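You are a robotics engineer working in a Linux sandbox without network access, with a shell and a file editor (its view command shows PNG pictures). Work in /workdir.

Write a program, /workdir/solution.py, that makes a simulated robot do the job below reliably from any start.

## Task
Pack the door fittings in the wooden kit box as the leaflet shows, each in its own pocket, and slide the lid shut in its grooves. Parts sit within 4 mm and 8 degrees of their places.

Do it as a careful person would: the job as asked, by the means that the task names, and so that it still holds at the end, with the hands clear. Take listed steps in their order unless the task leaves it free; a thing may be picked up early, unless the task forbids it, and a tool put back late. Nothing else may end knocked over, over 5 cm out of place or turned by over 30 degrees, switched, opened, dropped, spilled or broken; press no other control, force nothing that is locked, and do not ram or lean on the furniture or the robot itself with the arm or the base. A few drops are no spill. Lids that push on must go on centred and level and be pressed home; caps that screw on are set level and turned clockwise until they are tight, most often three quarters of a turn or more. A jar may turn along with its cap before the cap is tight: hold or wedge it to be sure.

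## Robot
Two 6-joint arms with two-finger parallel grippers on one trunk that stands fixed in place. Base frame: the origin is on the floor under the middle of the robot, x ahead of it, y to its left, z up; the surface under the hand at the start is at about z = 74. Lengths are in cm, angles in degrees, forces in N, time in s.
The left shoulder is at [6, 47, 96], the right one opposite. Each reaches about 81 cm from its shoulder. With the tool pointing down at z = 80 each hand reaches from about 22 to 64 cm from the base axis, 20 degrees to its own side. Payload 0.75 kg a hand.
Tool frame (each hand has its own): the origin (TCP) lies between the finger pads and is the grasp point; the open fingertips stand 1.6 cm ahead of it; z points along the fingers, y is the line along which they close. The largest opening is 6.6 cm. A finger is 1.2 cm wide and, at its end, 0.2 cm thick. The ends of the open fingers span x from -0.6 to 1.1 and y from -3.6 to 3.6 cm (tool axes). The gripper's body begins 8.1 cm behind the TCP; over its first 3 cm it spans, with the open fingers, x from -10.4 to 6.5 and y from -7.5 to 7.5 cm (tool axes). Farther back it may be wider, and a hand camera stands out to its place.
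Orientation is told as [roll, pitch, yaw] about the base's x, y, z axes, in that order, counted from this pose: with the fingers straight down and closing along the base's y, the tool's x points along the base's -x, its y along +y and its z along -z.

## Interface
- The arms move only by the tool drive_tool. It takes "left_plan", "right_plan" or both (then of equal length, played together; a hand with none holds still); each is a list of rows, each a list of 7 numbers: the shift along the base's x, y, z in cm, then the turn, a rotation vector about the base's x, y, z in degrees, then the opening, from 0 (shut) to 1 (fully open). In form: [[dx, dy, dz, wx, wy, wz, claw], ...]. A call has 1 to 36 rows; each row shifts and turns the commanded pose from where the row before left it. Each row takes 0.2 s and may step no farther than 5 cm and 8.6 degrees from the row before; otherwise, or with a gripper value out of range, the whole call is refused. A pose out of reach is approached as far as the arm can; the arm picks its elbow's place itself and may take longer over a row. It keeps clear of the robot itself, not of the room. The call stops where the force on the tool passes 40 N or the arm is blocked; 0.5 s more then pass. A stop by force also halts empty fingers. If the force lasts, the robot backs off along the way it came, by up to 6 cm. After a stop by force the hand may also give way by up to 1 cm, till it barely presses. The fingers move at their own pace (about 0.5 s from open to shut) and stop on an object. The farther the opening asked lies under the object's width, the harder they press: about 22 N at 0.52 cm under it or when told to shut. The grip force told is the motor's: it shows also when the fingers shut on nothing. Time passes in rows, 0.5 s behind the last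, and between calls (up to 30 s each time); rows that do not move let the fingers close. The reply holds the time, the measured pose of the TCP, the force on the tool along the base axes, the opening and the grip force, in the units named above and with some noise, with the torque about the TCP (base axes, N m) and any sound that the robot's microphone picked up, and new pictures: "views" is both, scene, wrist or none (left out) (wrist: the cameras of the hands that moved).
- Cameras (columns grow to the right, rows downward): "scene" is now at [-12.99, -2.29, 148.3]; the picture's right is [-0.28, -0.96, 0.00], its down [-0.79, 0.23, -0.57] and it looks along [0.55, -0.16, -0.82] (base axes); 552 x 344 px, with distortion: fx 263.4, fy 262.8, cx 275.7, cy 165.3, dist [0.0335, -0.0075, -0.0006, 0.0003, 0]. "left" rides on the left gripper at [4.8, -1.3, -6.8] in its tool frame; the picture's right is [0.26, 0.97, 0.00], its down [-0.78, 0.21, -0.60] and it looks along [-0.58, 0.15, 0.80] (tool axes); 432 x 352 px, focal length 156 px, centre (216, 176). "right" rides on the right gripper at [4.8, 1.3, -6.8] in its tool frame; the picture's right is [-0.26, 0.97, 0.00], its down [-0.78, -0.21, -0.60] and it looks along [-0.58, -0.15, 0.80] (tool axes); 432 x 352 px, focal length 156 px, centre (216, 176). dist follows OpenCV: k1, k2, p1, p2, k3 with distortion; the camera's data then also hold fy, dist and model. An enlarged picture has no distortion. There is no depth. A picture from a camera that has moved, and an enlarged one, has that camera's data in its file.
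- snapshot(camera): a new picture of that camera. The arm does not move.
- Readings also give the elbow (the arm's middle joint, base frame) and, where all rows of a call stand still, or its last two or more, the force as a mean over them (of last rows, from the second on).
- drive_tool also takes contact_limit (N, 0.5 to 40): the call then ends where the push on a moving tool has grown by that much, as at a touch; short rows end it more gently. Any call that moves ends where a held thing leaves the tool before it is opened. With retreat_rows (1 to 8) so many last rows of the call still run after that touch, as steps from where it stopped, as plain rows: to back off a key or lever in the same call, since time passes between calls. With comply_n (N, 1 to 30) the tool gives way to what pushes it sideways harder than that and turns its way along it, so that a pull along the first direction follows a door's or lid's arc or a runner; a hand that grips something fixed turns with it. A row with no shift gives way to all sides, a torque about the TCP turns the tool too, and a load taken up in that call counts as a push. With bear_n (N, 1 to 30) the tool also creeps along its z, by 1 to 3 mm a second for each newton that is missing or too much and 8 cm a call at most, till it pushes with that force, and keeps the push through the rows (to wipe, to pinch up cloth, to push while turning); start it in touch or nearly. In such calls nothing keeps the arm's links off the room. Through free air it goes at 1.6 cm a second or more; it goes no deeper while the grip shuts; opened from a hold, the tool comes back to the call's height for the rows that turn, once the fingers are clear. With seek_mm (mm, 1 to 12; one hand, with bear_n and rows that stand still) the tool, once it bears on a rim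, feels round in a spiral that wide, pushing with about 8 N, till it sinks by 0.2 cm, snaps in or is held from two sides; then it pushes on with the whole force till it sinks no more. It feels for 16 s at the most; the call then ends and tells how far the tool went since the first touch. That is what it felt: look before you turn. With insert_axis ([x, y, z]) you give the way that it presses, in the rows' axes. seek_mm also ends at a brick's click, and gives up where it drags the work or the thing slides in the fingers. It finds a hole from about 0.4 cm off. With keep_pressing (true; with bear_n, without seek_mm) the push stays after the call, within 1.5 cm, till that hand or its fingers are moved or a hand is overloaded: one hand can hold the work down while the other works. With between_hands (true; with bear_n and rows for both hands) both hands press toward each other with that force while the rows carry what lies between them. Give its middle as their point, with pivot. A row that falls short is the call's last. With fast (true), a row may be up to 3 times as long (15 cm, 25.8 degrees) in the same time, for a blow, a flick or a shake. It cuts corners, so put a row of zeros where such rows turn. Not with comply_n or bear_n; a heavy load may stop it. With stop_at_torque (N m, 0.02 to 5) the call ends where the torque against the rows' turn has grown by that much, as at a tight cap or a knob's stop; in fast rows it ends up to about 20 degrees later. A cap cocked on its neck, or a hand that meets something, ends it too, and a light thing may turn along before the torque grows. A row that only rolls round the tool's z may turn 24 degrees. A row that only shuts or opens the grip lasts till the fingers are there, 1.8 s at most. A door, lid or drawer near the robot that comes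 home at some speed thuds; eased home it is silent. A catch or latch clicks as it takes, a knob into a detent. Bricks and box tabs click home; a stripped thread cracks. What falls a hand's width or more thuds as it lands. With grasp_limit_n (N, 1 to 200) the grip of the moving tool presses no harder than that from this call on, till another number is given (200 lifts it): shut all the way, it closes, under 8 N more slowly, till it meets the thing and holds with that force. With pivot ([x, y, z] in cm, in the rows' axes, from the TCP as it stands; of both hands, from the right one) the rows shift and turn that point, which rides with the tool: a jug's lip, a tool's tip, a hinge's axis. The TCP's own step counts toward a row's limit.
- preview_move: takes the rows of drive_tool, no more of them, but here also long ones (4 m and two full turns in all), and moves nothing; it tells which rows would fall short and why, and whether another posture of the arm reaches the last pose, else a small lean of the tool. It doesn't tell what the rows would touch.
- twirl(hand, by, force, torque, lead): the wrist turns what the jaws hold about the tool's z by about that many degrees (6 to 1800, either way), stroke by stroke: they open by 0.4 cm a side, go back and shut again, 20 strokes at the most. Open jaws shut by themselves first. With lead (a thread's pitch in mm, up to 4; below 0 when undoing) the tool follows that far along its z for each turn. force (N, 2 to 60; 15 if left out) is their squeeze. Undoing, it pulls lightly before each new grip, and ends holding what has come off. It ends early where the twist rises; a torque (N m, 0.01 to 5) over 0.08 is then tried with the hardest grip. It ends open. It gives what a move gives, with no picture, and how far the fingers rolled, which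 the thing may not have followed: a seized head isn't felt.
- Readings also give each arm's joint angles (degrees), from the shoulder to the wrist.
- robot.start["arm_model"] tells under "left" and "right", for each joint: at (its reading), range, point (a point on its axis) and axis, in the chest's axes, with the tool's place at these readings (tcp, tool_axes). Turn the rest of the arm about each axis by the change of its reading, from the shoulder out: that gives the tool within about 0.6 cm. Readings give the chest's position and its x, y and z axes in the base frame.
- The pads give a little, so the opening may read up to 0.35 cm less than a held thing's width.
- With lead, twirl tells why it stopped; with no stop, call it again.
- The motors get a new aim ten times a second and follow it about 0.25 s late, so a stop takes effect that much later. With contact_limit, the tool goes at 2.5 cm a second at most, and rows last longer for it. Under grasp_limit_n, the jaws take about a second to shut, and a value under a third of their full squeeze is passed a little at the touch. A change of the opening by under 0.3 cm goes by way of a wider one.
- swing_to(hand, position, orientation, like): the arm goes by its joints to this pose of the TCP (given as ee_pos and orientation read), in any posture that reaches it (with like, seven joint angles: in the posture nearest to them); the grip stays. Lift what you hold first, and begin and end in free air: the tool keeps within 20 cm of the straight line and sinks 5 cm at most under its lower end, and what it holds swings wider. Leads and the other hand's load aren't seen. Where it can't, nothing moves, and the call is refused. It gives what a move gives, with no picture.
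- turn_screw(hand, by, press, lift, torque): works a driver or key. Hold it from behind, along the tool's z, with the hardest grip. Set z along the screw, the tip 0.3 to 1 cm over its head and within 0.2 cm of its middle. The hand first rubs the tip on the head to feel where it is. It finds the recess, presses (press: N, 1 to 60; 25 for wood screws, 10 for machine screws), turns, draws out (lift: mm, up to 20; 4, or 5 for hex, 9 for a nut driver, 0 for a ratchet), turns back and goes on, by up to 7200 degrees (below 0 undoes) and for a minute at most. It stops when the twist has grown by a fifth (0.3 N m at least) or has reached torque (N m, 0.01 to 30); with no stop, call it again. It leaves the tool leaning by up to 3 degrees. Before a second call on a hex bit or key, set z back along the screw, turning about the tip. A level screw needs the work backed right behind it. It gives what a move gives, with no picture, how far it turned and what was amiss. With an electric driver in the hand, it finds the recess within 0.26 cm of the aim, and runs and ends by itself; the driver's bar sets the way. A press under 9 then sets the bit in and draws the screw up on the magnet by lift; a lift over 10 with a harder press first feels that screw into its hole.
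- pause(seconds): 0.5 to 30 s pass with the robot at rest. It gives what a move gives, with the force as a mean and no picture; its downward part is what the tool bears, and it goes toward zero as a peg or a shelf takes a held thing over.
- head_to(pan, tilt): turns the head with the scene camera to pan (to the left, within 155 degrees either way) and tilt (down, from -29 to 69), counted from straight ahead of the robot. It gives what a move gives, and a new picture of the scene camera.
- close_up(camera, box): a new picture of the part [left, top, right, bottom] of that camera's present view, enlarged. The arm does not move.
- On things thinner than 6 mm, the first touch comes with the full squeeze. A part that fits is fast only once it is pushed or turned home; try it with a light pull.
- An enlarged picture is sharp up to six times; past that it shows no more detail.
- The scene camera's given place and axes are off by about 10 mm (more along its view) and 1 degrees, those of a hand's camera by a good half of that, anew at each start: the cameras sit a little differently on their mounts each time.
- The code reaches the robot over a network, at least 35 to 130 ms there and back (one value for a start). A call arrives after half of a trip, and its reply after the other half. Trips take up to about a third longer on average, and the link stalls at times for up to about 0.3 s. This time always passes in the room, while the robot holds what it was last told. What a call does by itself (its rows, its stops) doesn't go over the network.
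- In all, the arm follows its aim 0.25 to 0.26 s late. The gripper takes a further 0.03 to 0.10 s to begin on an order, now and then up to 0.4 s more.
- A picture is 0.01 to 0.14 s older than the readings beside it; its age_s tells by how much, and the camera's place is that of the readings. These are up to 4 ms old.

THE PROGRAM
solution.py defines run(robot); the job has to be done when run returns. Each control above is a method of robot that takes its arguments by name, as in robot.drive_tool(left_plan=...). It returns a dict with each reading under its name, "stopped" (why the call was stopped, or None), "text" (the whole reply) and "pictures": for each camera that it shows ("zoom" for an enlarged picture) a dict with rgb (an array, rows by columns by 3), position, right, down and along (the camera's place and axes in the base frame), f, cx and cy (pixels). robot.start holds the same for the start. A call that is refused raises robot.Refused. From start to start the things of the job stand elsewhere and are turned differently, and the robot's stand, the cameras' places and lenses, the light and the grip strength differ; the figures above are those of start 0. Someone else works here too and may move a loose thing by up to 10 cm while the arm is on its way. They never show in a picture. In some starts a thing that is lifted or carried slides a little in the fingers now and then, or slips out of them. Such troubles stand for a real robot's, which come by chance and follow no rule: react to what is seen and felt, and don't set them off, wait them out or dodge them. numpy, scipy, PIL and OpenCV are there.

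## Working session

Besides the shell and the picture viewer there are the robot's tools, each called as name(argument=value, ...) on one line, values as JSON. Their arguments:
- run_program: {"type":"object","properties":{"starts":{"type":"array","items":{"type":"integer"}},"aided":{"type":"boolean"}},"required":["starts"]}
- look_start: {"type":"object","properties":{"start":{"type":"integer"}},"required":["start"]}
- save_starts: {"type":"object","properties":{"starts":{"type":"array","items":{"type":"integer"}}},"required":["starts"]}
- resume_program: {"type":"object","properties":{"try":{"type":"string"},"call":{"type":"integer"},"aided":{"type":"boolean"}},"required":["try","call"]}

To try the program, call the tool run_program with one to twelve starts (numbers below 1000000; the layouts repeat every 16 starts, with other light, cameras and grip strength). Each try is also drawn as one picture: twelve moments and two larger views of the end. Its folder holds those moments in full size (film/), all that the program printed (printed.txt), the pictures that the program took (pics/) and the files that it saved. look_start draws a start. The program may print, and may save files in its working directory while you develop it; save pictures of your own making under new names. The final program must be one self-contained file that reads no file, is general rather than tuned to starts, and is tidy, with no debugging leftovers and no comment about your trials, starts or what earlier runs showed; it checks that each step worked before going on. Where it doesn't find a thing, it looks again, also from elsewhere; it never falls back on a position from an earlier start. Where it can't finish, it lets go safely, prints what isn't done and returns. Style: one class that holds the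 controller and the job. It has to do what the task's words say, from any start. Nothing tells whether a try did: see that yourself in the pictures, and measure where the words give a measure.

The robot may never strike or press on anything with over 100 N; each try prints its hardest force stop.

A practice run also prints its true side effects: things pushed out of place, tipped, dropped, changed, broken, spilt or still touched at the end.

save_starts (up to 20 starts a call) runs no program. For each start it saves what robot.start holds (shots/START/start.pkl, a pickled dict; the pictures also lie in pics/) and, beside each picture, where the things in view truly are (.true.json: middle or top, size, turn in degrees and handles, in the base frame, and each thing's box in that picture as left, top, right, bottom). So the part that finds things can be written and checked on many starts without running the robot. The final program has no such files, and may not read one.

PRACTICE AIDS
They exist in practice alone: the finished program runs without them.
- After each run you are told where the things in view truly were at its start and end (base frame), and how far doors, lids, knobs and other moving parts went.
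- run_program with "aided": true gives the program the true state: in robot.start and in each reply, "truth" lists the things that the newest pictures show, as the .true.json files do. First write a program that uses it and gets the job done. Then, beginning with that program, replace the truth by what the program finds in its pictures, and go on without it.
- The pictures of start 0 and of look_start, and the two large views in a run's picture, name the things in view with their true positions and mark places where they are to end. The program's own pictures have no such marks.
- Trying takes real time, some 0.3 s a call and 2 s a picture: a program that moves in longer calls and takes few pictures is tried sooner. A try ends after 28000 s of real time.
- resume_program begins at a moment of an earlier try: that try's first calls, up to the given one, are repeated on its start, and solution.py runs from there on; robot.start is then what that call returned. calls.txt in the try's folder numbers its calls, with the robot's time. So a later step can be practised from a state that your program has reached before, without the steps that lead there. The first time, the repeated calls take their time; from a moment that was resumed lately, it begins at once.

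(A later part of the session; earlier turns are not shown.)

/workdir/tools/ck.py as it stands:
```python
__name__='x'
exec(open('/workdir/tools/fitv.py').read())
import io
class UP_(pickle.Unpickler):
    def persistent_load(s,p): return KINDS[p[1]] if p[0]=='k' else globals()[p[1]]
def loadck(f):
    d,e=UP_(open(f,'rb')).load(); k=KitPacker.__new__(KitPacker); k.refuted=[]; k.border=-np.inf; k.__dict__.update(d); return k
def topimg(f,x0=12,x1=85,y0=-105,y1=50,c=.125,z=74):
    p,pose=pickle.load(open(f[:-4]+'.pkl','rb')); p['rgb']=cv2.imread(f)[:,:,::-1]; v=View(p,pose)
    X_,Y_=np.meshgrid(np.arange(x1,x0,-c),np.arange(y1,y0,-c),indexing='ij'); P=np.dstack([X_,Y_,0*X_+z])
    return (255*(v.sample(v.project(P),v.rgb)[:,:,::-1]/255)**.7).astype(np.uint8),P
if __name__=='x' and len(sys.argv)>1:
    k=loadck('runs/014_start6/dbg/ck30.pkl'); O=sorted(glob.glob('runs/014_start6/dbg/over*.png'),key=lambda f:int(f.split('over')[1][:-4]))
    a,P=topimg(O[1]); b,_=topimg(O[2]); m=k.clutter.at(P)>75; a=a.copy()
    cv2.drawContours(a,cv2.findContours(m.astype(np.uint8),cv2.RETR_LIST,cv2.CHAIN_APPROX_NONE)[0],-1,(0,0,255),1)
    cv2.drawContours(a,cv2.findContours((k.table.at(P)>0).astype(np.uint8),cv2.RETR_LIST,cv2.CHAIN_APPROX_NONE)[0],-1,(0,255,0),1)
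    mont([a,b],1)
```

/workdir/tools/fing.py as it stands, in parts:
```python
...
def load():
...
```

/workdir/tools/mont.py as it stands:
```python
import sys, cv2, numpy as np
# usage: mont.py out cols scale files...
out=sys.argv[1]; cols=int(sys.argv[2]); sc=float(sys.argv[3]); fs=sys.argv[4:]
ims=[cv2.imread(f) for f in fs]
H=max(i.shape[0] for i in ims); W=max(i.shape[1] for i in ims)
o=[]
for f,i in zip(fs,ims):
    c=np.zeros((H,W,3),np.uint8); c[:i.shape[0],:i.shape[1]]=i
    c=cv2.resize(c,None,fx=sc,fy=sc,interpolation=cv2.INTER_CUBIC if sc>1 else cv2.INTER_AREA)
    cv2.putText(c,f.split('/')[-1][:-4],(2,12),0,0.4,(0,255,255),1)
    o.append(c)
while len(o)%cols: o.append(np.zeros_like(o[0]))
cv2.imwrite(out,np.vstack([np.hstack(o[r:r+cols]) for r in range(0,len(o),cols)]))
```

```bash
cd /workdir && grep -n "" runs/029_start13/out.txt | sed -n '/^[0-9]*:\[17[0-9] /,/^[0-9]*:\[230 /p' | cut -c1-210 | head -50; grep stock runs/029_start13/out.txt | head -3; cat tools/fitv.py tools/cl.py; ls runs/029_start13/dbg | grep -E "^(ck|over)" | tr '\n' ' '
```

```text
166:[170 387]     fit 170_277_guide 0.67 89 [ 0.01 -0.05  0.02 -0.52  0.13  0.21]
167:[170 387]     fit 170_278_guide 0.80 105 [ 0.12 -0.12  0.58 -1.02 -3.25 -0.13]
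168:[170 387]   sits True [0.05 0.01 0.02] 0
169:[170 387]   inspect floor guide seated True TRUE [ 0.01 -0.1  -0.05] yaw -180 tilt 0
170:[170 387] CK 170 pack
171:[172 390]     fit 172_279_disc 1.00 98 [-0.02 -0.01  0.26  0.04  0.01 -0.  ]
172:[173 393]   settle miss(tool) [ 0.11 -0.1  -0.05] [-0.05 -0.12 -0.25]
173:[174 395]   grip anti-jump disc at [ 48.14 -23.61  74.91] right cost 0.1 tilt 0 final True op 5.1->3.19 held-plan [ 0.24  0.   -0.06  0.    0.42  0.  ]
174:[175 399]     fit 175_280_box 0.94 644 [-0.02  0.03  0.06 -0.19  0.03  0.14]
175:[176 399]     fit 176_281_disc 0.64 65 [-0.08 -0.01  0.02 -0.03 -0.08 -0.07]
176:[176 399]     fit 176_282_disc 0.61 59 [-0.07 -0.01  0.02 -0.54 -0.2  -1.3 ]
177:[177 402]     fit 177_283_box 0.93 282 [ 0.07 -0.03  0.07 -0.18 -0.   -0.12]
178:[178 402]     fit 178_284_disc 0.87 91 [-0.   -0.   -0.01 -0.14 -0.08 -0.1 ]
179:[179 404]   sink disc False 1 hover [-0.25  0.06] end [ 0.06  0.26  0.75  0.24 -0.16  0.08] rim 0.78 lift 0.0 [] Fz 4.0 tilt 0
180:[180 406]     fit 180_285_box 0.91 286 [-0.03 -0.    0.08 -0.2   0.    0.05]
181:[181 406]     fit 181_286_disc 0.86 86 [ 0.   -0.    0.01 -0.09  0.05 -0.1 ]
182:[183 408]   sink disc True 2 hover [0.12 0.05] end [-0.03 -0.06  0.07  0.17 -0.06  0.21] rim 0.78 lift 0.0 [0.31] Fz 3.6 tilt 0
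183:[184 409]     fit 184_287_box 0.95 252 [ 0.02 -0.01  0.07 -0.16 -0.04 -0.08]
184:[185 409]     fit 185_288_disc 0.85 82 [-0.    0.   -0.01 -0.08  0.02 -0.06]
185:[185 409]   sits True [ 0.05 -0.06  0.06] 0
186:[188 413]     fit 188_289_box 0.95 615 [-0.05  0.02  0.04 -0.19 -0.02  0.13]
187:[189 413]     fit 189_290_disc 0.90 84 [-0.04 -0.05 -0.    0.   -0.33  0.  ]
188:[189 413]   sits True [ 0.05 -0.04 -0.  ] 0
189:[189 413]   inspect anti-jump disc seated True TRUE [ 0.01 -0.02 -0.03] yaw -105 tilt 0
190:[189 413] CK 189 pack
191:[191 419]     fit 191_291_disc 0.00 0 [0. 0. 0. 0. 0. 0.]
192:[191 419] TROUBLE the anti-jump disc is not where it was in ['pack', 'take', 'examine', 'sight']
193:[194 423]   search anti-jump disc lacking 0
194:[200 432]   search box lacking 0
195:[200 432]   search lid lacking 0
196:[200 432] stock lid:0.2 box:0.2 spacer:0.3 spacer:0.3 spacer:0.3 spacer:0.3 stop:0.3 stop:0.2 pot:0.3 disc:0.6 lacking []
197:[200 432]   recover 
198:[200 432] CK 200 pack
199:[203 443]     fit 203_308_disc 0.00 0 [0. 0. 0. 0. 0. 0.]
200:[203 443] TROUBLE the anti-jump disc is not where it was in ['pack', 'take', 'examine', 'sight']
201:[206 447]   search anti-jump disc lacking 0
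202:[212 456]   search box lacking 0
203:[212 456]   search lid lacking 0
204:[212 456] stock lid:0.2 box:0.2 spacer:0.3 spacer:0.3 spacer:0.3 spacer:0.3 stop:0.3 stop:0.2 pot:0.3 disc:0.6 lacking []
205:[212 456]   recover 
206:[212 456] CK 212 pack
207:[215 468]     fit 215_327_disc 0.00 0 [0. 0. 0. 0. 0. 0.]
208:[215 468] TROUBLE the anti-jump disc is not where it was in ['pack', 'take', 'examine', 'sight']
209:[218 472]   search anti-jump disc lacking 0
210:[224 481]   search box lacking 0
211:[224 481]   search lid lacking 0
212:[224 481] stock lid:0.2 box:0.2 spacer:0.3 spacer:0.3 spacer:0.3 spacer:0.3 stop:0.3 stop:0.2 pot:0.3 disc:0.5 lacking []
213:[224 481]   recover 
214:[224 481] CK 224 pack
215:[227 493]     fit 227_344_disc 0.00 0 [0. 0. 0. 0. 0. 0.]
[33 102] stock lid:0.3 box:0.3 spacer:0.3 disc:0.3 spacer:0.3 screw:0.4 spacer:0.3 spacer:0.3 screw:0.3 stop:0.3 screw:0.4 stop:0.2 pot:0.3 disc:0.2 guide:0.3 screw:0.4 lacking []
[200 432] stock lid:0.2 box:0.2 spacer:0.3 spacer:0.3 spacer:0.3 spacer:0.3 stop:0.3 stop:0.2 pot:0.3 disc:0.6 lacking []
[212 456] stock lid:0.2 box:0.2 spacer:0.3 spacer:0.3 spacer:0.3 spacer:0.3 stop:0.3 stop:0.2 pot:0.3 disc:0.6 lacking []
# usage: fitv.py cols scale run:tag ...   draws fits
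exec(open('/workdir/tools/dev.py').read())
KINDS=[BOX,LID,RACK,SCREW,GUIDE,DISC,STOP,WAX,SPACER]
def shp(n): return KINDS[n].shape if isinstance(n,int) else HAND_BULK if n==-1 else FOREARM_BULK if n==-2 else PLATFORM if n==-3 else fingers_shape(n)
def loadfit(spec):
    r,t=spec.split(':'); f=sorted(glob.glob(f'/workdir/runs/{r}/dbg/{t}*.pkl'))[0]
    views,n,guess,spread,others,pose=pickle.load(open(f,'rb'))
    return [View(p,T) for p,T in views],shp(n),guess,spread,[(shp(a),b) for a,b in others],pose
if __name__=='__main__':
    ims=[]
    for spec in sys.argv[3:]:
        raw=spec.endswith('!'); spec=spec.rstrip('!')
        V,sh,guess,spread,others,pose=loadfit(spec)
        ims.append(draw(V[-1],[] if raw else [(sh,pose,others)],float(sys.argv[2]),gain=float(os.environ.get('G',1.8))))
    mont(ims,int(sys.argv[1]))
# cl.py run:ck:over ... -> top view with clutter (red low, magenta tall), table (green), things (cyan)
import sys; A=sys.argv[1:]; sys.argv=sys.argv[:1]
exec(open('/workdir/tools/ck.py').read())
ims=[]
for a in A:
    r,c,o=a.split(':'); k=loadck(f'runs/{r}/dbg/ck{c}.pkl'); im,P=topimg(f'runs/{r}/dbg/over{o}.png',14,88,-62,54,.15); im=im.copy(); px=lambda p:(int((54-p[1])/.15),int((88-p[0])/.15))
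    for m,col in ((k.clutter.at(P)>75,(0,0,255)),(k.clutter.at(P)>85,(255,0,255)),(k.table.at(P)>0,(0,255,0))):
        cv2.drawContours(im,cv2.findContours(m.astype(np.uint8),cv2.RETR_LIST,cv2.CHAIN_APPROX_NONE)[0],-1,col,1)
    for th in k.things: cv2.polylines(im,[cv2.convexHull(np.array([px(p) for p in th.corners]))],True,(255,255,0),1)
    ims.append(im)
mont(ims,min(len(ims),2))
ck108.pkl ck125.pkl ck151.pkl ck170.pkl ck189.pkl ck200.pkl ck212.pkl ck224.pkl ck236.pkl ck248.pkl ck260.pkl ck272.pkl ck284.pkl ck307.pkl ck325.pkl ck33.pkl ck342.pkl ck361.pkl ck379.pkl ck396.pkl ck415.pkl ck427.pkl ck439.pkl ck451.pkl ck463.pkl ck475.pkl ck487.pkl ck499.pkl ck512.pkl ck524.pkl ck536.pkl ck548.pkl ck560.pkl ck572.pkl ck584.pkl ck596.pkl ck74.pkl ck91.pkl over200.pkl over200.png over212.pkl over212.png over224.pkl over224.png over236.pkl over236.png over248.pkl over248.png over260.pkl over260.png over272.pkl over272.png over284.pkl over284.png over33.pkl over33.png over427.pkl over427.png over439.pkl over439.png over451.pkl over451.png over463.pkl over463.png over475.pkl over475.png over487.pkl over487.png over499.pkl over499.png over511.pkl over511.png over524.pkl over524.png over536.pkl over536.png over548.pkl over548.png over560.pkl over560.png over572.pkl over572.png over584.pkl over584.png over596.pkl over596.png over608.pkl over608.png over7.pkl over7.png over74.pkl over74.png 
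```

```bash
cd /workdir && cat src/g_finding.py
```

```text
# ---------------------------------------------------------------- finding things from above

GREY, DARK, WHITE, WOOD, YELLOW, RED, BLUE = range(7)
MAIN_COLOURS = {BOX: WOOD, LID: WOOD, RACK: WOOD, WAX: YELLOW, DISC: WHITE,
                STOP: DARK, SPACER: DARK, SCREW: DARK, GUIDE: GREY}


def colour_of(red, green, blue):
    """Sorts shares of the table's red, green and blue into a few colours."""
    light, tint = (red + green + blue) / 3, np.log((red + 0.04) / (np.maximum(blue, 0) + 0.04))
    return np.select([(red > 1.7 * green + 0.03) & (tint > 0.5), tint > 0.8, tint > 0.27, light < 0.48,
                      tint < -0.2, light > 1.25], [RED, YELLOW, WOOD, DARK, BLUE, WHITE], GREY)


def blurred(values, weights, size):
    """The weighted mean of values round each cell."""
    step = max(1, int(size / 2))
    small = [cv2.GaussianBlur(cv2.resize(np.float32(part), None, fx=1 / step, fy=1 / step,
                                         interpolation=cv2.INTER_AREA), (0, 0), size / step)
             for part in (values * weights[..., None], weights)]
    mean = (small[0] + 1e-7 * values[weights > 0].mean(0)) / (small[1][..., None] + 1e-7)
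    return cv2.resize(np.float32(mean), weights.shape[::-1], interpolation=cv2.INTER_LINEAR)


def grown(mask, cells):
    cells = int(round(cells))
    disk = cv2.getStructuringElement(cv2.MORPH_ELLIPSE, (2 * abs(cells) + 1,) * 2)
    return (cv2.dilate if cells > 0 else cv2.erode)(mask.astype(np.uint8), disk) > 0


def patches(mask, least):
    """The connected parts of a mask that have at least a number of cells."""
    labels = ndimage.label(mask)[0]
    return mask & (np.bincount(labels.ravel()) >= least)[labels]


def hull_of(mask):
    hull = cv2.convexHull(np.argwhere(mask)[:, ::-1].astype(np.int32))
    return cv2.fillConvexPoly(np.zeros(mask.shape, np.uint8), hull, 1) > 0


class TopView(Chart):
    """A picture laid on the table's plane. Its values are colours, judged against the table nearby.

    Unknown cells tell nothing about further things: they lie off the table or show a known thing.
    """
    DOUBT = 0.35

    def __init__(self, view, low, high, cell, table=None):
        super().__init__(low, high, cell, 0)
        self.view, self.origin, self.scene = view, view.pose[:3, 3], []
        self.points = np.dstack([self.spots(), np.full(self.values.shape, TABLE_Z)])
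        pixels = view.project(self.points)
        self.shown = view.inside(pixels, 1)
        self.rgb = view.sample(pixels, cv2.GaussianBlur(view.rgb, (0, 0), 0.5)) + 1
        self.table = None if table is None else table.at(self.points) > 0
        self.find_table()
        self.cards = self.find_cards()
        self.covered = np.zeros_like(self.table)
        self.unknown = ~grown(self.table & self.shown, -0.2 / cell) | self.cards

    def find_table(self):
        """Spreads out from the commonest grey, following the light, to find the bare table."""
        x, y, _ = np.moveaxis(self.points, -1, 0)
        middle, given = (np.abs(x - 48) < 18) & (np.abs(y + 7) < 36) & self.shown, self.table is not None
        shade = np.median(self.rgb[middle & (np.ptp(self.rgb, axis=2) < 0.3 * self.rgb.mean(2))], axis=0)
        for _ in range(8):
            red, green, blue = np.moveaxis(self.rgb / shade, -1, 0)
            self.values, self.light = colour_of(red, green, blue), np.log((red + green + blue) / 3)
            plain = (np.abs(np.log(red / blue)) < 0.11) & (np.abs(self.light) < 0.17) & self.shown
            yellow = (self.values == YELLOW) & (self.light > -0.25)
            self.line = grown(yellow & grown(yellow.sum(0, keepdims=True) * self.cell > 9, 2), 0.5 / self.cell)
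            core = grown(plain | self.line, -1)
            labels = ndimage.label(core)[0]
            areas = np.r_[0, np.bincount(labels[middle], minlength=2)[1:]] * self.cell ** 2
            self.bare = grown(labels == areas.argmax(), 1)
            if not given:
                self.table = self.squared(self.bare | grown(np.isin(labels, np.flatnonzero(areas > 20)), 1))
            self.plain = grown(patches(core & self.table, 8 / self.cell ** 2), 1)
            shade = blurred(self.rgb, self.plain & ~self.line, 3.5 / self.cell)

    def squared(self, mask):
        """All behind the front edge of a mask and right of its left edge, the two being square to each other."""
        corners = self.low + self.cell * (cv2.convexHull(np.argwhere(mask).astype(np.int32))[:, 0] + 0.5)
        turns = np.array([rot((0, 0, yaw))[:2, :2] for yaw in np.arange(-10, 10.1, 0.2)])
        turn = turns[((corners - (30, -10)) @ turns)[..., 0].min(1).argmax()]
        spots, corners = self.spots() @ turn, corners @ turn
        return (spots[..., 0] >= corners[:, 0].min()) & (spots[..., 1] <= corners[:, 1].max())

    def find_cards(self):
        """Where leaflets show: they are large and white."""
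        white = grown((self.values == WHITE) & self.table, 0.3 / self.cell)
        labels, count = ndimage.label(patches(white, 55 / self.cell ** 2))
        return np.any([labels < 0] + [hull_of(labels == label + 1) for label in range(count)], axis=0)

    def likeness(self, shape, pose, margin):
        """The window of cells round a thing, where it would show in them, and in which colours."""
        corners = carry(pose, shape.corners) - self.origin
        shadow = self.origin + corners * (TABLE_Z - self.origin[2]) / np.minimum(corners[:, 2:], -1)
        rows, columns = self.cells(np.array([shadow.min(0) - margin, shadow.max(0) + margin]))
        window = np.s_[rows[0]:rows[1] + 1, columns[0]:columns[1] + 1]
        rays = unit(self.points[window] - self.origin)
        depth, look = cast([(shape, pose)], self.origin, rays.reshape(-1, 3))
        light, warmth = np.nan_to_num(look).T.reshape(2, *rays.shape[:2])
        colours = colour_of(light + warmth / 2, light, light - warmth / 2)
        return window, np.isfinite(depth).reshape(light.shape), colours

    def explain(self, shape, pose, open_topped=False, margin=1.0):
        """Takes note of a known thing. Others may still show on top of an open one."""
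        window, shown, colours = self.likeness(shape, pose, margin)
        explained = grown(shown, 0.35 / self.cell)
        self.covered[window] |= explained
        if open_topped:
            alike = [grown(shown & (colours == colour), 0.35 / self.cell) & (self.values[window] == colour)
                     for colour in np.unique(colours[shown])]
            explained &= np.any(alike + [~grown(shown, -0.2 / self.cell)], axis=0)
        self.unknown[window] |= explained
        self.scene.append((shape, pose))

    def evidence(self, kind):
        """For each colour that a thing may have, how far each cell speaks for it."""
        def signs(sure, akin):
            return np.float32(np.select([self.unknown, sure, akin], [self.DOUBT, 1.0, 0.1], -0.6))

        seen = self.values
        pale = np.isin(seen, (GREY, WHITE, BLUE))
        if kind.shape.shiny:
            odd = signs(pale & (np.abs(self.light) > 0.1) & ~self.line, pale | self.line)
            return {GREY: odd, WHITE: odd}
        warm, dark = np.isin(seen, (WOOD, YELLOW, RED)), seen == DARK
        size = (1.4 if kind is SCREW else 3.0) / self.cell
        broad = grown(grown(grown((self.light < -0.5) & ~warm & ~self.covered, 1), -size), size + 1)
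        return {GREY: signs(pale & ~self.bare, pale), WHITE: signs(seen == WHITE, pale & (self.light > 0.1)),
                DARK: signs(dark & ~broad, (self.light < -0.4) & (seen != WOOD) & ~broad),
                WOOD: signs(seen == WOOD, warm | dark),
                YELLOW: signs(seen == RED if kind is STOP else warm & ~self.bare, warm | dark)}

    def match(self, kind, pose, layers, reach):
        """Slides a thing's likeness about a pose. Returns how well it matches at best, and where."""
        window, shown, colours = self.likeness(kind.shape, pose, 0.8)
        if shown.sum() < 10:
            return -1.0, pose
        pad = int(reach / self.cell)
        cells = np.ix_(*(np.clip(np.arange(part.start - pad, part.stop + pad), 0, size - 1)
                         for part, size in zip(window, self.values.shape)))

        def slid(layer, mask):
            return cv2.matchTemplate(np.float32(layer), np.float32(mask), cv2.TM_CCORR)

        ring = grown(shown, 0.7 / self.cell) & ~grown(shown, 0.3 / self.cell)
        scores = -0.7 * slid(layers[MAIN_COLOURS[kind]][cells] == 1, ring / max(ring.sum(), 1))
        for colour in layers.keys() & set(colours[shown]):
            scores += slid(layers[colour][cells], (shown & (colours == colour)) / shown.sum())
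        best = np.unravel_index(scores.argmax(), scores.shape)
        return scores[best], shifted(pose, (*(self.cell * (np.array(best) - pad)), 0))

    def seeds(self, kind, layers):
        """The middles of the patches that have a small thing's main colour. A large one is sought all over."""
        if not kind.small:
            return [(x, y, TABLE_Z) for x, y in ((50, -25), (50, 20), (35, -72))[:3 if kind is LID else 2]]
        size = 0.4 * kind.radius / self.cell
        soft = cv2.GaussianBlur(np.float32(layers[MAIN_COLOURS[kind]] == 1), (0, 0), size)
        peaks = (soft == ndimage.maximum_filter(soft, int(3 * size))) & (soft > (0.09 if kind is SCREW else 0.25))
        labels, count = ndimage.label(peaks)
        seeds = [self.points[part][0, 0] for part in ndimage.find_objects(labels, count)]
        return [seed for seed in seeds if seed[1] > self.low[1] + 10]

    def likely_poses(self, kind, seed, layers, rest):
        """The pose near a seed in which a thing matches best, and the best that faces the other way."""
        place = self.origin + (seed - self.origin) * (1 - rest[2, 3] / (self.origin[2] - TABLE_Z))
        yaws = np.array(kind.yaws(rest, 15))
        trials = [self.match(kind, flat(*place[:2], TABLE_Z, yaw) @ rest, layers,
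                             0.7 * kind.radius + 0.5 if kind.small else 25)
                  for yaw in yaws]
        scores = np.array([score for score, _ in trials])
        opposite = np.abs(wrap(yaws - yaws[scores.argmax()])) > 140
        return [max((self.match(kind, nudged(trials[best][1], (0, 0, 0, 0, 0, turn)), layers, 0.2 * kind.radius)
                     for turn in (0, -7, -3.5, 3.5, 7)), key=lambda trial: trial[0])
                for best in {scores.argmax(), (scores + 0.2 * opposite).argmax()} if scores[best] > 0.25]

    def supported(self, kind, pose):
        """A pose found on the table, slid along the line of sight till it lies in view on the known things."""
        bases = [(shape, place) for shape, place in self.scene if kind.small and shape in (BOX.shape, RACK.shape)]
        ray = (self.origin - pose[:3, 3]) / (self.origin[2] - pose[2, 3])
        for rise in (0, 0.6, 2.0):
            points = carry(shifted(pose, rise * ray), np.vstack([k * kind.shape.corners[::3] for k in (0.3, 0.7)]))
            tops = np.max([0 * points[:, 0]] + [piece.tops(place, points[:, :2]) for shape, place in bases
                                                for piece in shape.pieces], 0)
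            hidden = cast(bases, self.origin, unit(points - self.origin))[0] < norm(points - self.origin)
            if np.percentile(tops, 75) < TABLE_Z + rise + 0.2 and hidden.mean() < 0.75:
                return shifted(pose, ray * (1.5 if kind is SCREW and rise == 2.0 else rise))
        return pose

    def fitted(self, kind, pose):
        """The pose corrected by the edges in the picture, and the share of these that was found."""
        turn = 0.01 if len(kind.yaws(pose, 15)) == 1 else 5
        sizes = (0.25, 0.25, 0.01, 0.01, 0.01, turn) if kind.small else (0.6, 0.6, 0.01, 0.01, 0.01, 2)
        near = [(shape, place) for shape, place in self.scene if norm(place[:3, 3] - pose[:3, 3]) < 26]
        fit = Fit([self.view.around(carry(pose, kind.shape.corners))], kind.shape, pose,
                  spread_about(frame(pose[:3, 3]), pose, sizes), near)
        return fit.pose, fit.share

    def hides(self, thing):
        window, shown, _ = self.likeness(thing.kind.shape, thing.pose, 0.2)
        return shown.sum() < 10 or self.unknown[window][shown].mean() > (0.45 if thing.kind.small else 0.8)

    def confirms(self, thing):
        """Whether a thing still lies where it was."""
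        score, pose = self.match(thing.kind, thing.pose, self.evidence(thing.kind), 0.7)
        pose, share = self.fitted(thing.kind, pose)
        step = gap(pose, thing.pose)
        return score + 0.6 * share > 0.75 and share > 0.4 and norm(step[:2]) < 0.8 and abs(step[5]) < 8

    def candidates(self, kind, seed, layers, any_way_up):
        """The merits and poses of the ways in which a thing may lie near a seed."""
        fits = [(score - 0.05 * (rest is not kind.rests[0]), *self.fitted(kind, self.supported(kind, pose)))
                for rest in kind.rests[:None if any_way_up else 1]
                for score, pose in self.likely_poses(kind, np.array(seed), layers, rest)]
        return [(score + 0.6 * share, pose) for score, pose, share in fits if share > 0.35]

    def find(self, wanted, doubt, any_way_up=False):
        """Things of the kinds in a list, the clearest first. doubt tells how unlikely a kind is at a place."""
        wanted, found, trials = list(wanted), [], {}
        while wanted:
            offers = []
            for kind in dict.fromkeys(wanted):
                layers = self.evidence(kind)
                for seed in map(tuple, self.seeds(kind, layers)):
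                    if (kind, seed) not in trials:
                        trials[kind, seed] = self.candidates(kind, seed, layers, any_way_up)
                    offers += [(merit - doubt(kind, pose[:3, 3]), kind, pose) for merit, pose in trials[kind, seed]]
            merit, kind, pose = max(offers, key=lambda offer: offer[0], default=(0, None, None))
            if merit < 0.8:
                break
            wanted.remove(kind)
            found.append(Thing(kind, pose))
            self.explain(kind.shape, pose, kind is RACK)
            trials = {(other, seed): trial for (other, seed), trial in trials.items()
                      if norm(seed - pose[:3, 3]) > 1.5 * (kind.radius + other.radius)}
        return found

    def heights(self):
        """A guess at the heights of what has not been explained: low things, and leaflets at the back."""
        odd = self.table & ~grown(self.covered, 0.6 / self.cell)
        low = grown(grown(odd & ((self.values != GREY) & ~self.line | ~self.shown), -1), 1)
        labels = ndimage.label(grown(grown(low & self.shown | self.cards, 2.5 / self.cell), -2.5 / self.cell))[0]
        tall = np.any([self.cards] + [hull_of(labels == label) for label in set(labels[-1]) - {0}], axis=0)
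        tall &= self.points[..., 0] > 62
        return np.select([tall & odd | tall & (self.points[..., 0] > 76), low], [25, 4], 0) + TABLE_Z
```

```bash
cd /workdir && python3 tools/fitv.py 2 1.5 029_start13:191_291 '029_start13:203_308!' ; cp /tmp/a.png /tmp/b.png; ls runs/029_start13/pics | sed -n '1,3p'; ls runs/029_start13/pics | grep -E "^(19[0-4])"; grep -E "^ *(19[0-4]) " runs/029_start13/calls.txt | cut -c1-200
```

```text
000_left.json
000_left.png
000_right.json
193_right.json
193_right.png
194_zoom.json
194_zoom.png
190 419.0 s drive_tool
191 419.3 s close_up
192 420.0 s drive_tool
193 420.8 s drive_tool
194 423.1 s drive_tool
```

View /tmp/b.png

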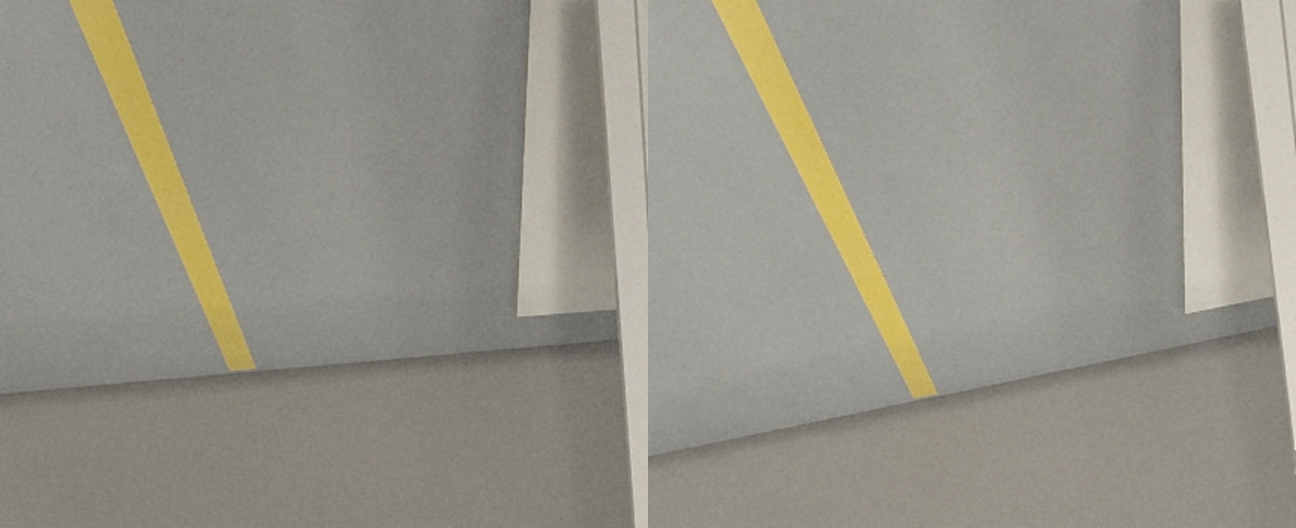

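```bash
cd /workdir && cat tools/ck.py; python3 - <<'E'
import pickle
L=pickle.load(open('runs/029_start13/dbg/log.pkl','rb'))
for n,name,kw,r in L[188:195]:
    print(n,name,{k:v for k,v in kw.items() if 'plan' not in k},r.get('right_ee_pos'),r.get('right_orientation'),r.get('right_joint angles'))
E
python3 tools/mont.py /tmp/a.png 2 1.5 runs/029_start13/pics/193_right.png runs/029_start13/pics/194_zoom.png; cat src/f_planning.py
```

```text
__name__='x'
exec(open('/workdir/tools/fitv.py').read())
import io
class UP_(pickle.Unpickler):
    def persistent_load(s,p): return KINDS[p[1]] if p[0]=='k' else globals()[p[1]]
def loadck(f):
    d,e=UP_(open(f,'rb')).load(); k=KitPacker.__new__(KitPacker); k.refuted=[]; k.border=-np.inf; k.__dict__.update(d); return k
def topimg(f,x0=12,x1=85,y0=-105,y1=50,c=.125,z=74):
    p,pose=pickle.load(open(f[:-4]+'.pkl','rb')); p['rgb']=cv2.imread(f)[:,:,::-1]; v=View(p,pose)
    X_,Y_=np.meshgrid(np.arange(x1,x0,-c),np.arange(y1,y0,-c),indexing='ij'); P=np.dstack([X_,Y_,0*X_+z])
    return (255*(v.sample(v.project(P),v.rgb)[:,:,::-1]/255)**.7).astype(np.uint8),P
if __name__=='x' and len(sys.argv)>1:
    k=loadck('runs/014_start6/dbg/ck30.pkl'); O=sorted(glob.glob('runs/014_start6/dbg/over*.png'),key=lambda f:int(f.split('over')[1][:-4]))
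    a,P=topimg(O[1]); b,_=topimg(O[2]); m=k.clutter.at(P)>75; a=a.copy()
    cv2.drawContours(a,cv2.findContours(m.astype(np.uint8),cv2.RETR_LIST,cv2.CHAIN_APPROX_NONE)[0],-1,(0,0,255),1)
    cv2.drawContours(a,cv2.findContours((k.table.at(P)>0).astype(np.uint8),cv2.RETR_LIST,cv2.CHAIN_APPROX_NONE)[0],-1,(0,255,0),1)
    mont([a,b],1)
189 close_up {'camera': 'right', 'box': [138, 61, 282, 178]} None None None
190 drive_tool {'views': 'wrist'} [68.91, -19.64, 102.0] [-4.7, -40.5, 17.3] [26.6, 49.4, 0.0, 28.7, -12.0, 62.9, 12.7]
191 close_up {'camera': 'right', 'box': [97, 0, 241, 117]} None None None
192 drive_tool {'views': 'none'} [68.94, -19.64, 102.09] [-4.7, -40.6, 17.3] [26.6, 49.4, 0.0, 28.6, -12.0, 62.9, 12.7]
193 drive_tool {'views': 'none'} [68.67, -19.75, 101.09] [-4.9, -39.7, 17.5] [26.6, 48.2, 0.0, 32.4, -12.2, 61.2, 13.0]
194 drive_tool {'views': 'wrist'} [58.91, -24.74, 89.88] [-4.2, 0.4, 22.8] [24.3, 53.1, 0.0, 35.8, -4.2, 91.7, 1.3]
195 drive_tool {'views': 'none'} [-4.35, -85.9, 103.04] [-4.2, 0.1, -104.5] [-102.8, 8.6, 0.0, 84.9, -4.2, 86.8, 1.9]


# ---------------------------------------------------------------- planning

class Chart:
    """Values on a grid of the table; rows run along x and columns along y."""

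    def __init__(self, low, high, cell, value):
        self.low, self.cell = np.array(low, float), cell
        self.values = np.full(np.ceil((np.array(high) - self.low) / cell).astype(int), value, np.float32)

    def cells(self, points):
        cells = ((np.asarray(points)[..., :2] - self.low) / self.cell).astype(int)
        return tuple(np.clip(cells[..., k], 0, self.values.shape[k] - 1) for k in (0, 1))

    def at(self, points):
        return self.values[self.cells(points)]

    def with_values(self, values):
        chart = Chart(self.low, self.low, self.cell, 0)
        chart.values = values
        return chart

    def spots(self):
        return self.low + self.cell * (np.moveaxis(np.indices(self.values.shape), 0, -1) + 0.5)


class Ground(Chart):
    """The heights of all that stands round a place, to tell how much room a hand would have."""
    MARGINS = np.array([0.1, 0.25, 0.45, 0.7, 1.1])

    def __init__(self, things, clutter, middle, half=20.0, cell=0.1):
        super().__init__(middle[:2] - half, middle[:2] + half, cell, 0)
        spots = self.spots()
        self.values[:] = clutter.at(spots)
        for thing in things:
            for piece in thing.kind.shape.pieces:
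                rows, columns = self.cells(carry(thing.pose, piece.corners))
                part = np.s_[rows.min():rows.max() + 1, columns.min():columns.max() + 1]
                tops = piece.tops(thing.pose, spots[part].reshape(-1, 2))
                self.values[part] = np.maximum(self.values[part], tops.reshape(spots[part].shape[:2]))
        self.grown = [cv2.dilate(self.values, cv2.getStructuringElement(cv2.MORPH_ELLIPSE, (size, size)))
                      for size in 2 * np.round(self.MARGINS / cell).astype(int) + 1]

    def room(self, tools, openings):
        """The margin that the hand keeps at each of many poses; zero where it would hit something."""
        rooms = np.zeros(len(tools))
        for first in range(0, len(tools), 400):
            some = np.s_[first:first + 400]
            points = hand_at(openings[some]) @ tools[some, :3, :3].transpose(0, 2, 1) + tools[some, None, :3, 3]
            cells = self.cells(points)
            for margin, heights in zip(self.MARGINS, self.grown):
                rooms[some][(points[..., 2] > heights[cells] - 0.2).all(1)] = margin
        return rooms

    def lift(self, points):
        """How far points must rise to clear everything below and beside them."""
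        return (self.grown[-1][self.cells(points)] - points[:, 2]).max()


class Site:
    """Places where a thing may be, and what each grip would cost there with each arm.

    poses holds one row for each place, of poses that all count as the same.
    """

    def __init__(self, arms, poses, grips, widths, ground, fussy=1.0):
        tools = poses[:, :, None] @ grips
        tilt = np.degrees(np.arccos(np.clip(-tools[..., 2, 2], -1, 1)))
        roll = np.degrees(np.arcsin(np.minimum(np.abs(tools[..., 2, 1]), 1)))
        usable = (tilt < 62) & (roll < 38)
        strains = np.full((len(arms),) + usable.shape, np.inf)
        strains[:, usable] = [arm.strain(tools[usable]) for arm in arms]
        usable &= strains.min(0) < 1
        rooms = np.zeros(usable.shape)
        rooms[usable] = ground.room(tools[usable], np.broadcast_to(widths, usable.shape)[usable] + SLACK)
        alike = np.array([np.einsum('...ij,ij', tools[..., :3, :3], arm.pose[:3, :3]) for arm in arms])
        costs = (4 * strains ** 2 + 20 * np.maximum(strains - 0.8, 0) + 0.2 * (3 - alike)
                 + fussy * (tilt / 25) ** 2 + (roll / 18) ** 2 + 0.6 / np.maximum(rooms, 0.01) - 0.5)
        costs[(strains >= 1) | (rooms == 0)] = np.inf
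        self.poses, self.widths, self.rooms = poses, widths, rooms
        self.choices, self.costs = costs.argmin(2), costs.min(2)

    def pose(self, arm, place, grip):
        return self.poses[place, self.choices[arm, place, grip]]

    def room(self, arm, place, grip):
        return self.rooms[place, self.choices[arm, place, grip], grip]


class Move:
    """The first leg of the cheapest way from a start to an end, by way of stages where a thing is gripped anew."""
    REGRIP = 7.0

    def __init__(self, arms, kind, start, end, stages=()):
        sites = [end] + list(stages)
        costs = np.concatenate([site.costs for site in sites], 1)
        places = [(site, place) for site in sites for place in range(len(site.poses))]
        staged = np.array([site is not end for site, _ in places])
        onward = np.where(staged, np.inf, 0.0)
        for _ in range(4 if stages else 0):
            by_grip = (costs + onward[:, None]).min(1, keepdims=True) + kind.costs
            onward = np.where(staged, (costs + by_grip).min((0, 2)) + self.REGRIP, 0.0)
        total = start.costs + kind.costs + costs + onward[:, None]
        arm, place, grip = np.unravel_index(total.argmin(), total.shape)
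        site, place = places[place]
        self.cost, self.arm, self.final = total.min(), arms[arm], site is end
        self.grip, self.width = kind.grips[grip], kind.widths[grip]
        self.start, self.goal = start.pose(arm, 0, grip), site.pose(arm, place, grip)
        spare = start.room(arm, 0, grip) * (0.4 if abs((self.start @ self.grip)[2, 1]) > 0.1 else 1.0)
        self.opening = min(start.widths[grip] + SLACK + spare, 6.6)
```

View /tmp/a.png

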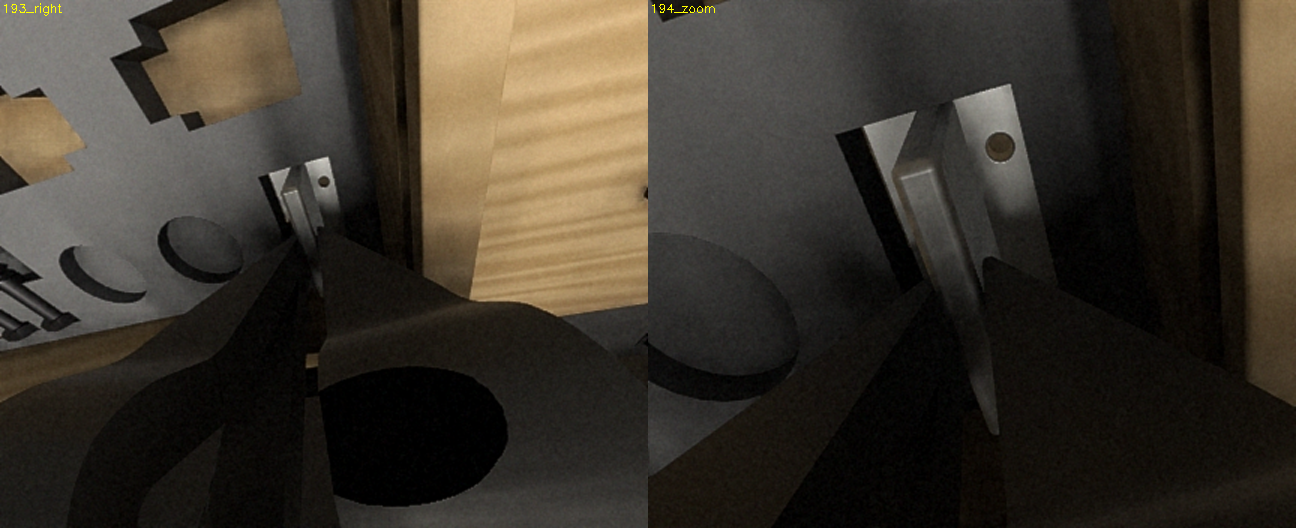

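```bash
cd /workdir && python3 tools/cl.py 029_start13:189:74 029_start22:149:149 2>&1 | tail -3; ls runs/029_start22/dbg | grep -E "^(ck|over)" | tr '\n' ' '; grep -n "" runs/029_start22/out.txt | sed -n '/^[0-9]*:\[9[0-9] /,/^[0-9]*:\[153 /p' | cut -c1-230 | head -90
```

```text
ck103.pkl ck120.pkl ck137.pkl ck149.pkl ck161.pkl ck173.pkl ck185.pkl ck215.pkl ck227.pkl ck239.pkl ck251.pkl ck263.pkl ck275.pkl ck288.pkl ck300.pkl ck312.pkl ck32.pkl ck324.pkl ck336.pkl ck348.pkl ck360.pkl ck372.pkl ck385.pkl ck71.pkl ck89.pkl over103.pkl over103.png over149.pkl over149.png over161.pkl over161.png over173.pkl over173.png over185.pkl over185.png over215.pkl over215.png over227.pkl over227.png over239.pkl over239.png over251.pkl over251.png over263.pkl over263.png over275.pkl over275.png over288.pkl over288.png over300.pkl over300.png over312.pkl over312.png over32.pkl over32.png over324.pkl over324.png over336.pkl over336.png over348.pkl over348.png over360.pkl over360.png over372.pkl over372.png over385.pkl over385.png over7.pkl over7.png over71.pkl over71.png 87:[90 255]     fit 090_209_spacer 1.00 171 [ 0.15  0.03  0.02  0.27  0.1  -0.  ]
88:[91 255]     fit 091_210_screw 0.89 173 [ 0.17 -0.01  0.11 -0.04 -0.03  0.62]
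89:[91 255]     fit 091_211_screw 0.49 89 [ 0.15  0.   -0.05 -0.01 -0.05  0.93]
90:[92 259]   settle miss(tool) [-0.18  0.15 -0.04] [-0.04 -0.09  0.08]
91:[93 260]   grip coach screw at [28.28 20.95 74.59] left cost 0.4 tilt 2 final True op 2.5->0.78 held-plan [-0.17  0.   -0.05  0.   -0.12  0.  ]
92:[94 263]   STOP stopped in row 14 (left hand): the held thing left the tool; the commanded pose is now the measured one
93:[94 263] TROUBLE stopped in row 14 (left hand): the held thing left the tool; the commanded pose is now the measured one in ['pack', 'insert', 'travel', 'follow']
94:[97 268]   search coach screw lacking 0
95:[103 273]   search box lacking 0
96:[103 273]   search lid lacking 0
97:[103 273] stock lid:0.8 box:0.7 spacer:0.8 spacer:0.6 disc:0.8 spacer:0.7 disc:0.8 screw:0.8 stop:0.6 pot:0.7 guide:0.6 spacer:58.3[ 53.41 -37.59  75.9 ] stop:13.2[ 41.25 -45.46  75.8 ] screw:0.7 screw:3.7[30.76 14.7  74.59] la
98:[103 273]   recover 
99:[103 273] CK 103 pack
100:[104 282]     fit 104_233_spacer 1.00 152 [-0.02 -0.01  0.06  0.19 -0.02 -0.  ]
101:[104 282]     fit 104_234_screw 0.21 20 [-0.76 -0.67  0.11  0.   -0.03 -4.57]
102:[104 282] TROUBLE the coach screw is not where it was in ['take', 'examine', 'sight_neighbours', 'sight']
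103:[105 282]     fit 105_235_screw 0.89 131 [ 0.04 -0.    0.13  0.1  -0.04  0.2 ]
104:[105 282]     fit 105_236_screw 0.47 80 [ 0.09  0.12  0.02 -0.03 -0.05  0.09]
105:[106 286]   settle miss(tool) [-0.    0.    0.07] [-0.12  0.2  -0.02]
106:[107 287]   grip coach screw at [30.35 22.19 74.59] left cost 2.8 tilt 12 final True op 1.7->0.78 held-plan [ 0.03  0.    0.06  0.   -0.13  0.  ]
107:[108 293]     fit 108_237_box 0.96 643 [ 0.02 -0.02  0.07  0.16  0.09 -0.09]
108:[109 293]     fit 109_238_screw 0.82 60 [ 0.03 -0.02 -0.01  0.04  0.25  0.24]
109:[109 293]     fit 109_239_screw 0.82 63 [ 0.02 -0.01 -0.1   0.16  3.58  0.67]
110:[110 296]     fit 110_240_box 0.96 426 [0.02 0.07 0.06 0.24 0.18 0.05]
111:[111 296]     fit 111_241_screw 0.80 64 [ 0.01  0.    0.02 -0.   -0.03  0.03]
112:[111 296]     fit 111_242_screw 0.78 63 [ 0.01  0.    0.05 -0.   -0.15  0.14]
113:[114 302]   sink screw True 3 hover [-0.04  0.01] end [ 0.15 -0.32  0.23 -0.67 -0.5  -0.23] rim 0.71 lift 0.0 [0.18, 0.12] Fz -3.5 tilt 119
114:[115 303]     fit 115_243_box 0.95 350 [ 0.13 -0.21  0.06  0.18  0.23 -0.07]
115:[116 303]     fit 116_244_screw 0.78 49 [-0.   -0.01 -0.01  0.    0.1  -0.02]
116:[116 303]     fit 116_245_screw 0.74 49 [-0.01 -0.02 -0.02  0.1   3.34  0.12]
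117:[116 303]   sits True [ 0.15 -0.    0.23] 0
118:[119 308]     fit 119_246_box 0.96 867 [-0.04 -0.    0.07  0.15  0.12 -0.13]
119:[120 308]     fit 120_247_screw 0.53 85 [-0.05 -0.04 -0.04  0.01  0.17  1.34]
120:[120 308]     fit 120_248_screw 0.61 91 [ 0.08 -0.05  0.24  0.22  8.29  2.08]
121:[120 308]   sits True [ 0.04 -0.05 -0.04] 1
122:[120 308]   inspect coach screw seated True TRUE [-0.14 -0.02  0.  ] yaw 167 tilt 90
123:[120 308] CK 120 pack
124:[121 316]     fit 121_249_rest 1.00 529 [-0.12 -0.18 -0.02 -0.16  0.07  0.91]
125:[122 316]     fit 122_250_screw 0.83 138 [ 0.08 -0.15  0.15 -0.02 -0.    0.08]
126:[122 316]     fit 122_251_screw 0.43 65 [-0.57 -0.03 -0.09 -0.   -0.03 -4.56]
127:[123 320]   settle miss(tool) [ 0.11  0.01 -0.01] [ 0.02 -0.26 -0.13]
128:[124 321]   grip coach screw at [59.41 29.48 74.59] left cost 2.8 tilt 7 final True op 2.5->0.78 held-plan [ 0.07  0.   -0.05  0.    0.07  0.  ]
129:[125 325]     fit 125_252_box 0.94 766 [-0.05  0.07  0.05  0.04  0.11  0.13]
130:[126 325]     fit 126_253_screw 0.78 51 [ 0.05  0.01 -0.02 -0.02 -0.03  0.03]
131:[126 325]     fit 126_254_screw 0.81 50 [ 0.05  0.01 -0.09 -0.06 -0.93  0.17]
132:[127 328]     fit 127_255_box 0.94 300 [0.04 0.01 0.04 0.14 0.19 0.03]
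133:[128 328]     fit 128_256_screw 0.80 56 [ 0.01  0.01 -0.02 -0.01 -0.14 -0.07]
134:[128 328]     fit 128_257_screw 0.78 57 [-0.01 -0.01 -0.12 -0.09 -2.72  0.39]
135:[131 334]   sink screw True 3 hover [-0.03  0.07] end [-0.02 -0.11 -0.16 -0.4  -0.14  0.38] rim 0.71 lift 0.0 [0.55, 0.23] Fz -4.8 tilt 1
136:[132 335]     fit 132_258_box 0.99 265 [ 0.04 -0.08  0.02  0.06  0.17  0.11]
137:[133 335]     fit 133_259_screw 0.73 37 [ 0.    0.   -0.   -0.    0.01 -0.  ]
138:[133 335]     fit 133_260_screw 0.79 46 [-0.01  0.01  0.03 -0.04 -0.84  0.14]
139:[133 335]   sits True [ 0.05 -0.1  -0.13] 0
140:[136 341]     fit 136_261_box 0.94 777 [-0.05 -0.02  0.06  0.05  0.05 -0.05]
141:[137 341]     fit 137_262_screw 0.82 136 [-0.11 -0.05 -0.06 -0.01 -0.38  0.61]
142:[137 341]   sits True [ 0.06 -0.11 -0.06] 0
143:[137 341]   inspect coach screw seated True TRUE [-0.04 -0.07  0.  ] yaw 0 tilt 0
144:[137 341] CK 137 pack
145:[137 341] TROUBLE there is no way to grip the coach screw in ['persist', 'pack', 'pack', 'take']
146:[141 349]     fit 141_263_screw 0.52 50 [-0.64 -0.77  0.02  0.    0.   -3.91]
147:[141 349]     fit 141_264_screw 0.45 60 [-0.65 -0.25  0.04  0.   -0.01 -5.15]
148:[141 349] TROUBLE there is no way to touch the coach screw in ['g', 'drag', 'g', 'plan_drag']
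149:[149 358]   search box lacking 0
150:[149 358]   search lid lacking 0
151:[149 358] stock lid:0.8 box:0.6 spacer:0.8 spacer:0.6 disc:0.8 spacer:0.7 disc:0.8 stop:0.6 pot:0.7 guide:0.6 spacer:58.3[ 53.41 -37.59  75.9 ] stop:13.2[ 41.25 -45.46  75.8 ] screw:3.4[30.12 13.93 74.59] lacking []
152:[149 358]   recover 
153:[149 358] CK 149 pack
154:[149 358] TROUBLE there is no way to grip the coach screw in ['persist', 'pack', 'pack', 'take']
155:[153 368]     fit 153_278_screw 0.53 49 [ 0.05  0.02 -0.03 -0.01  0.02 -0.39]
```

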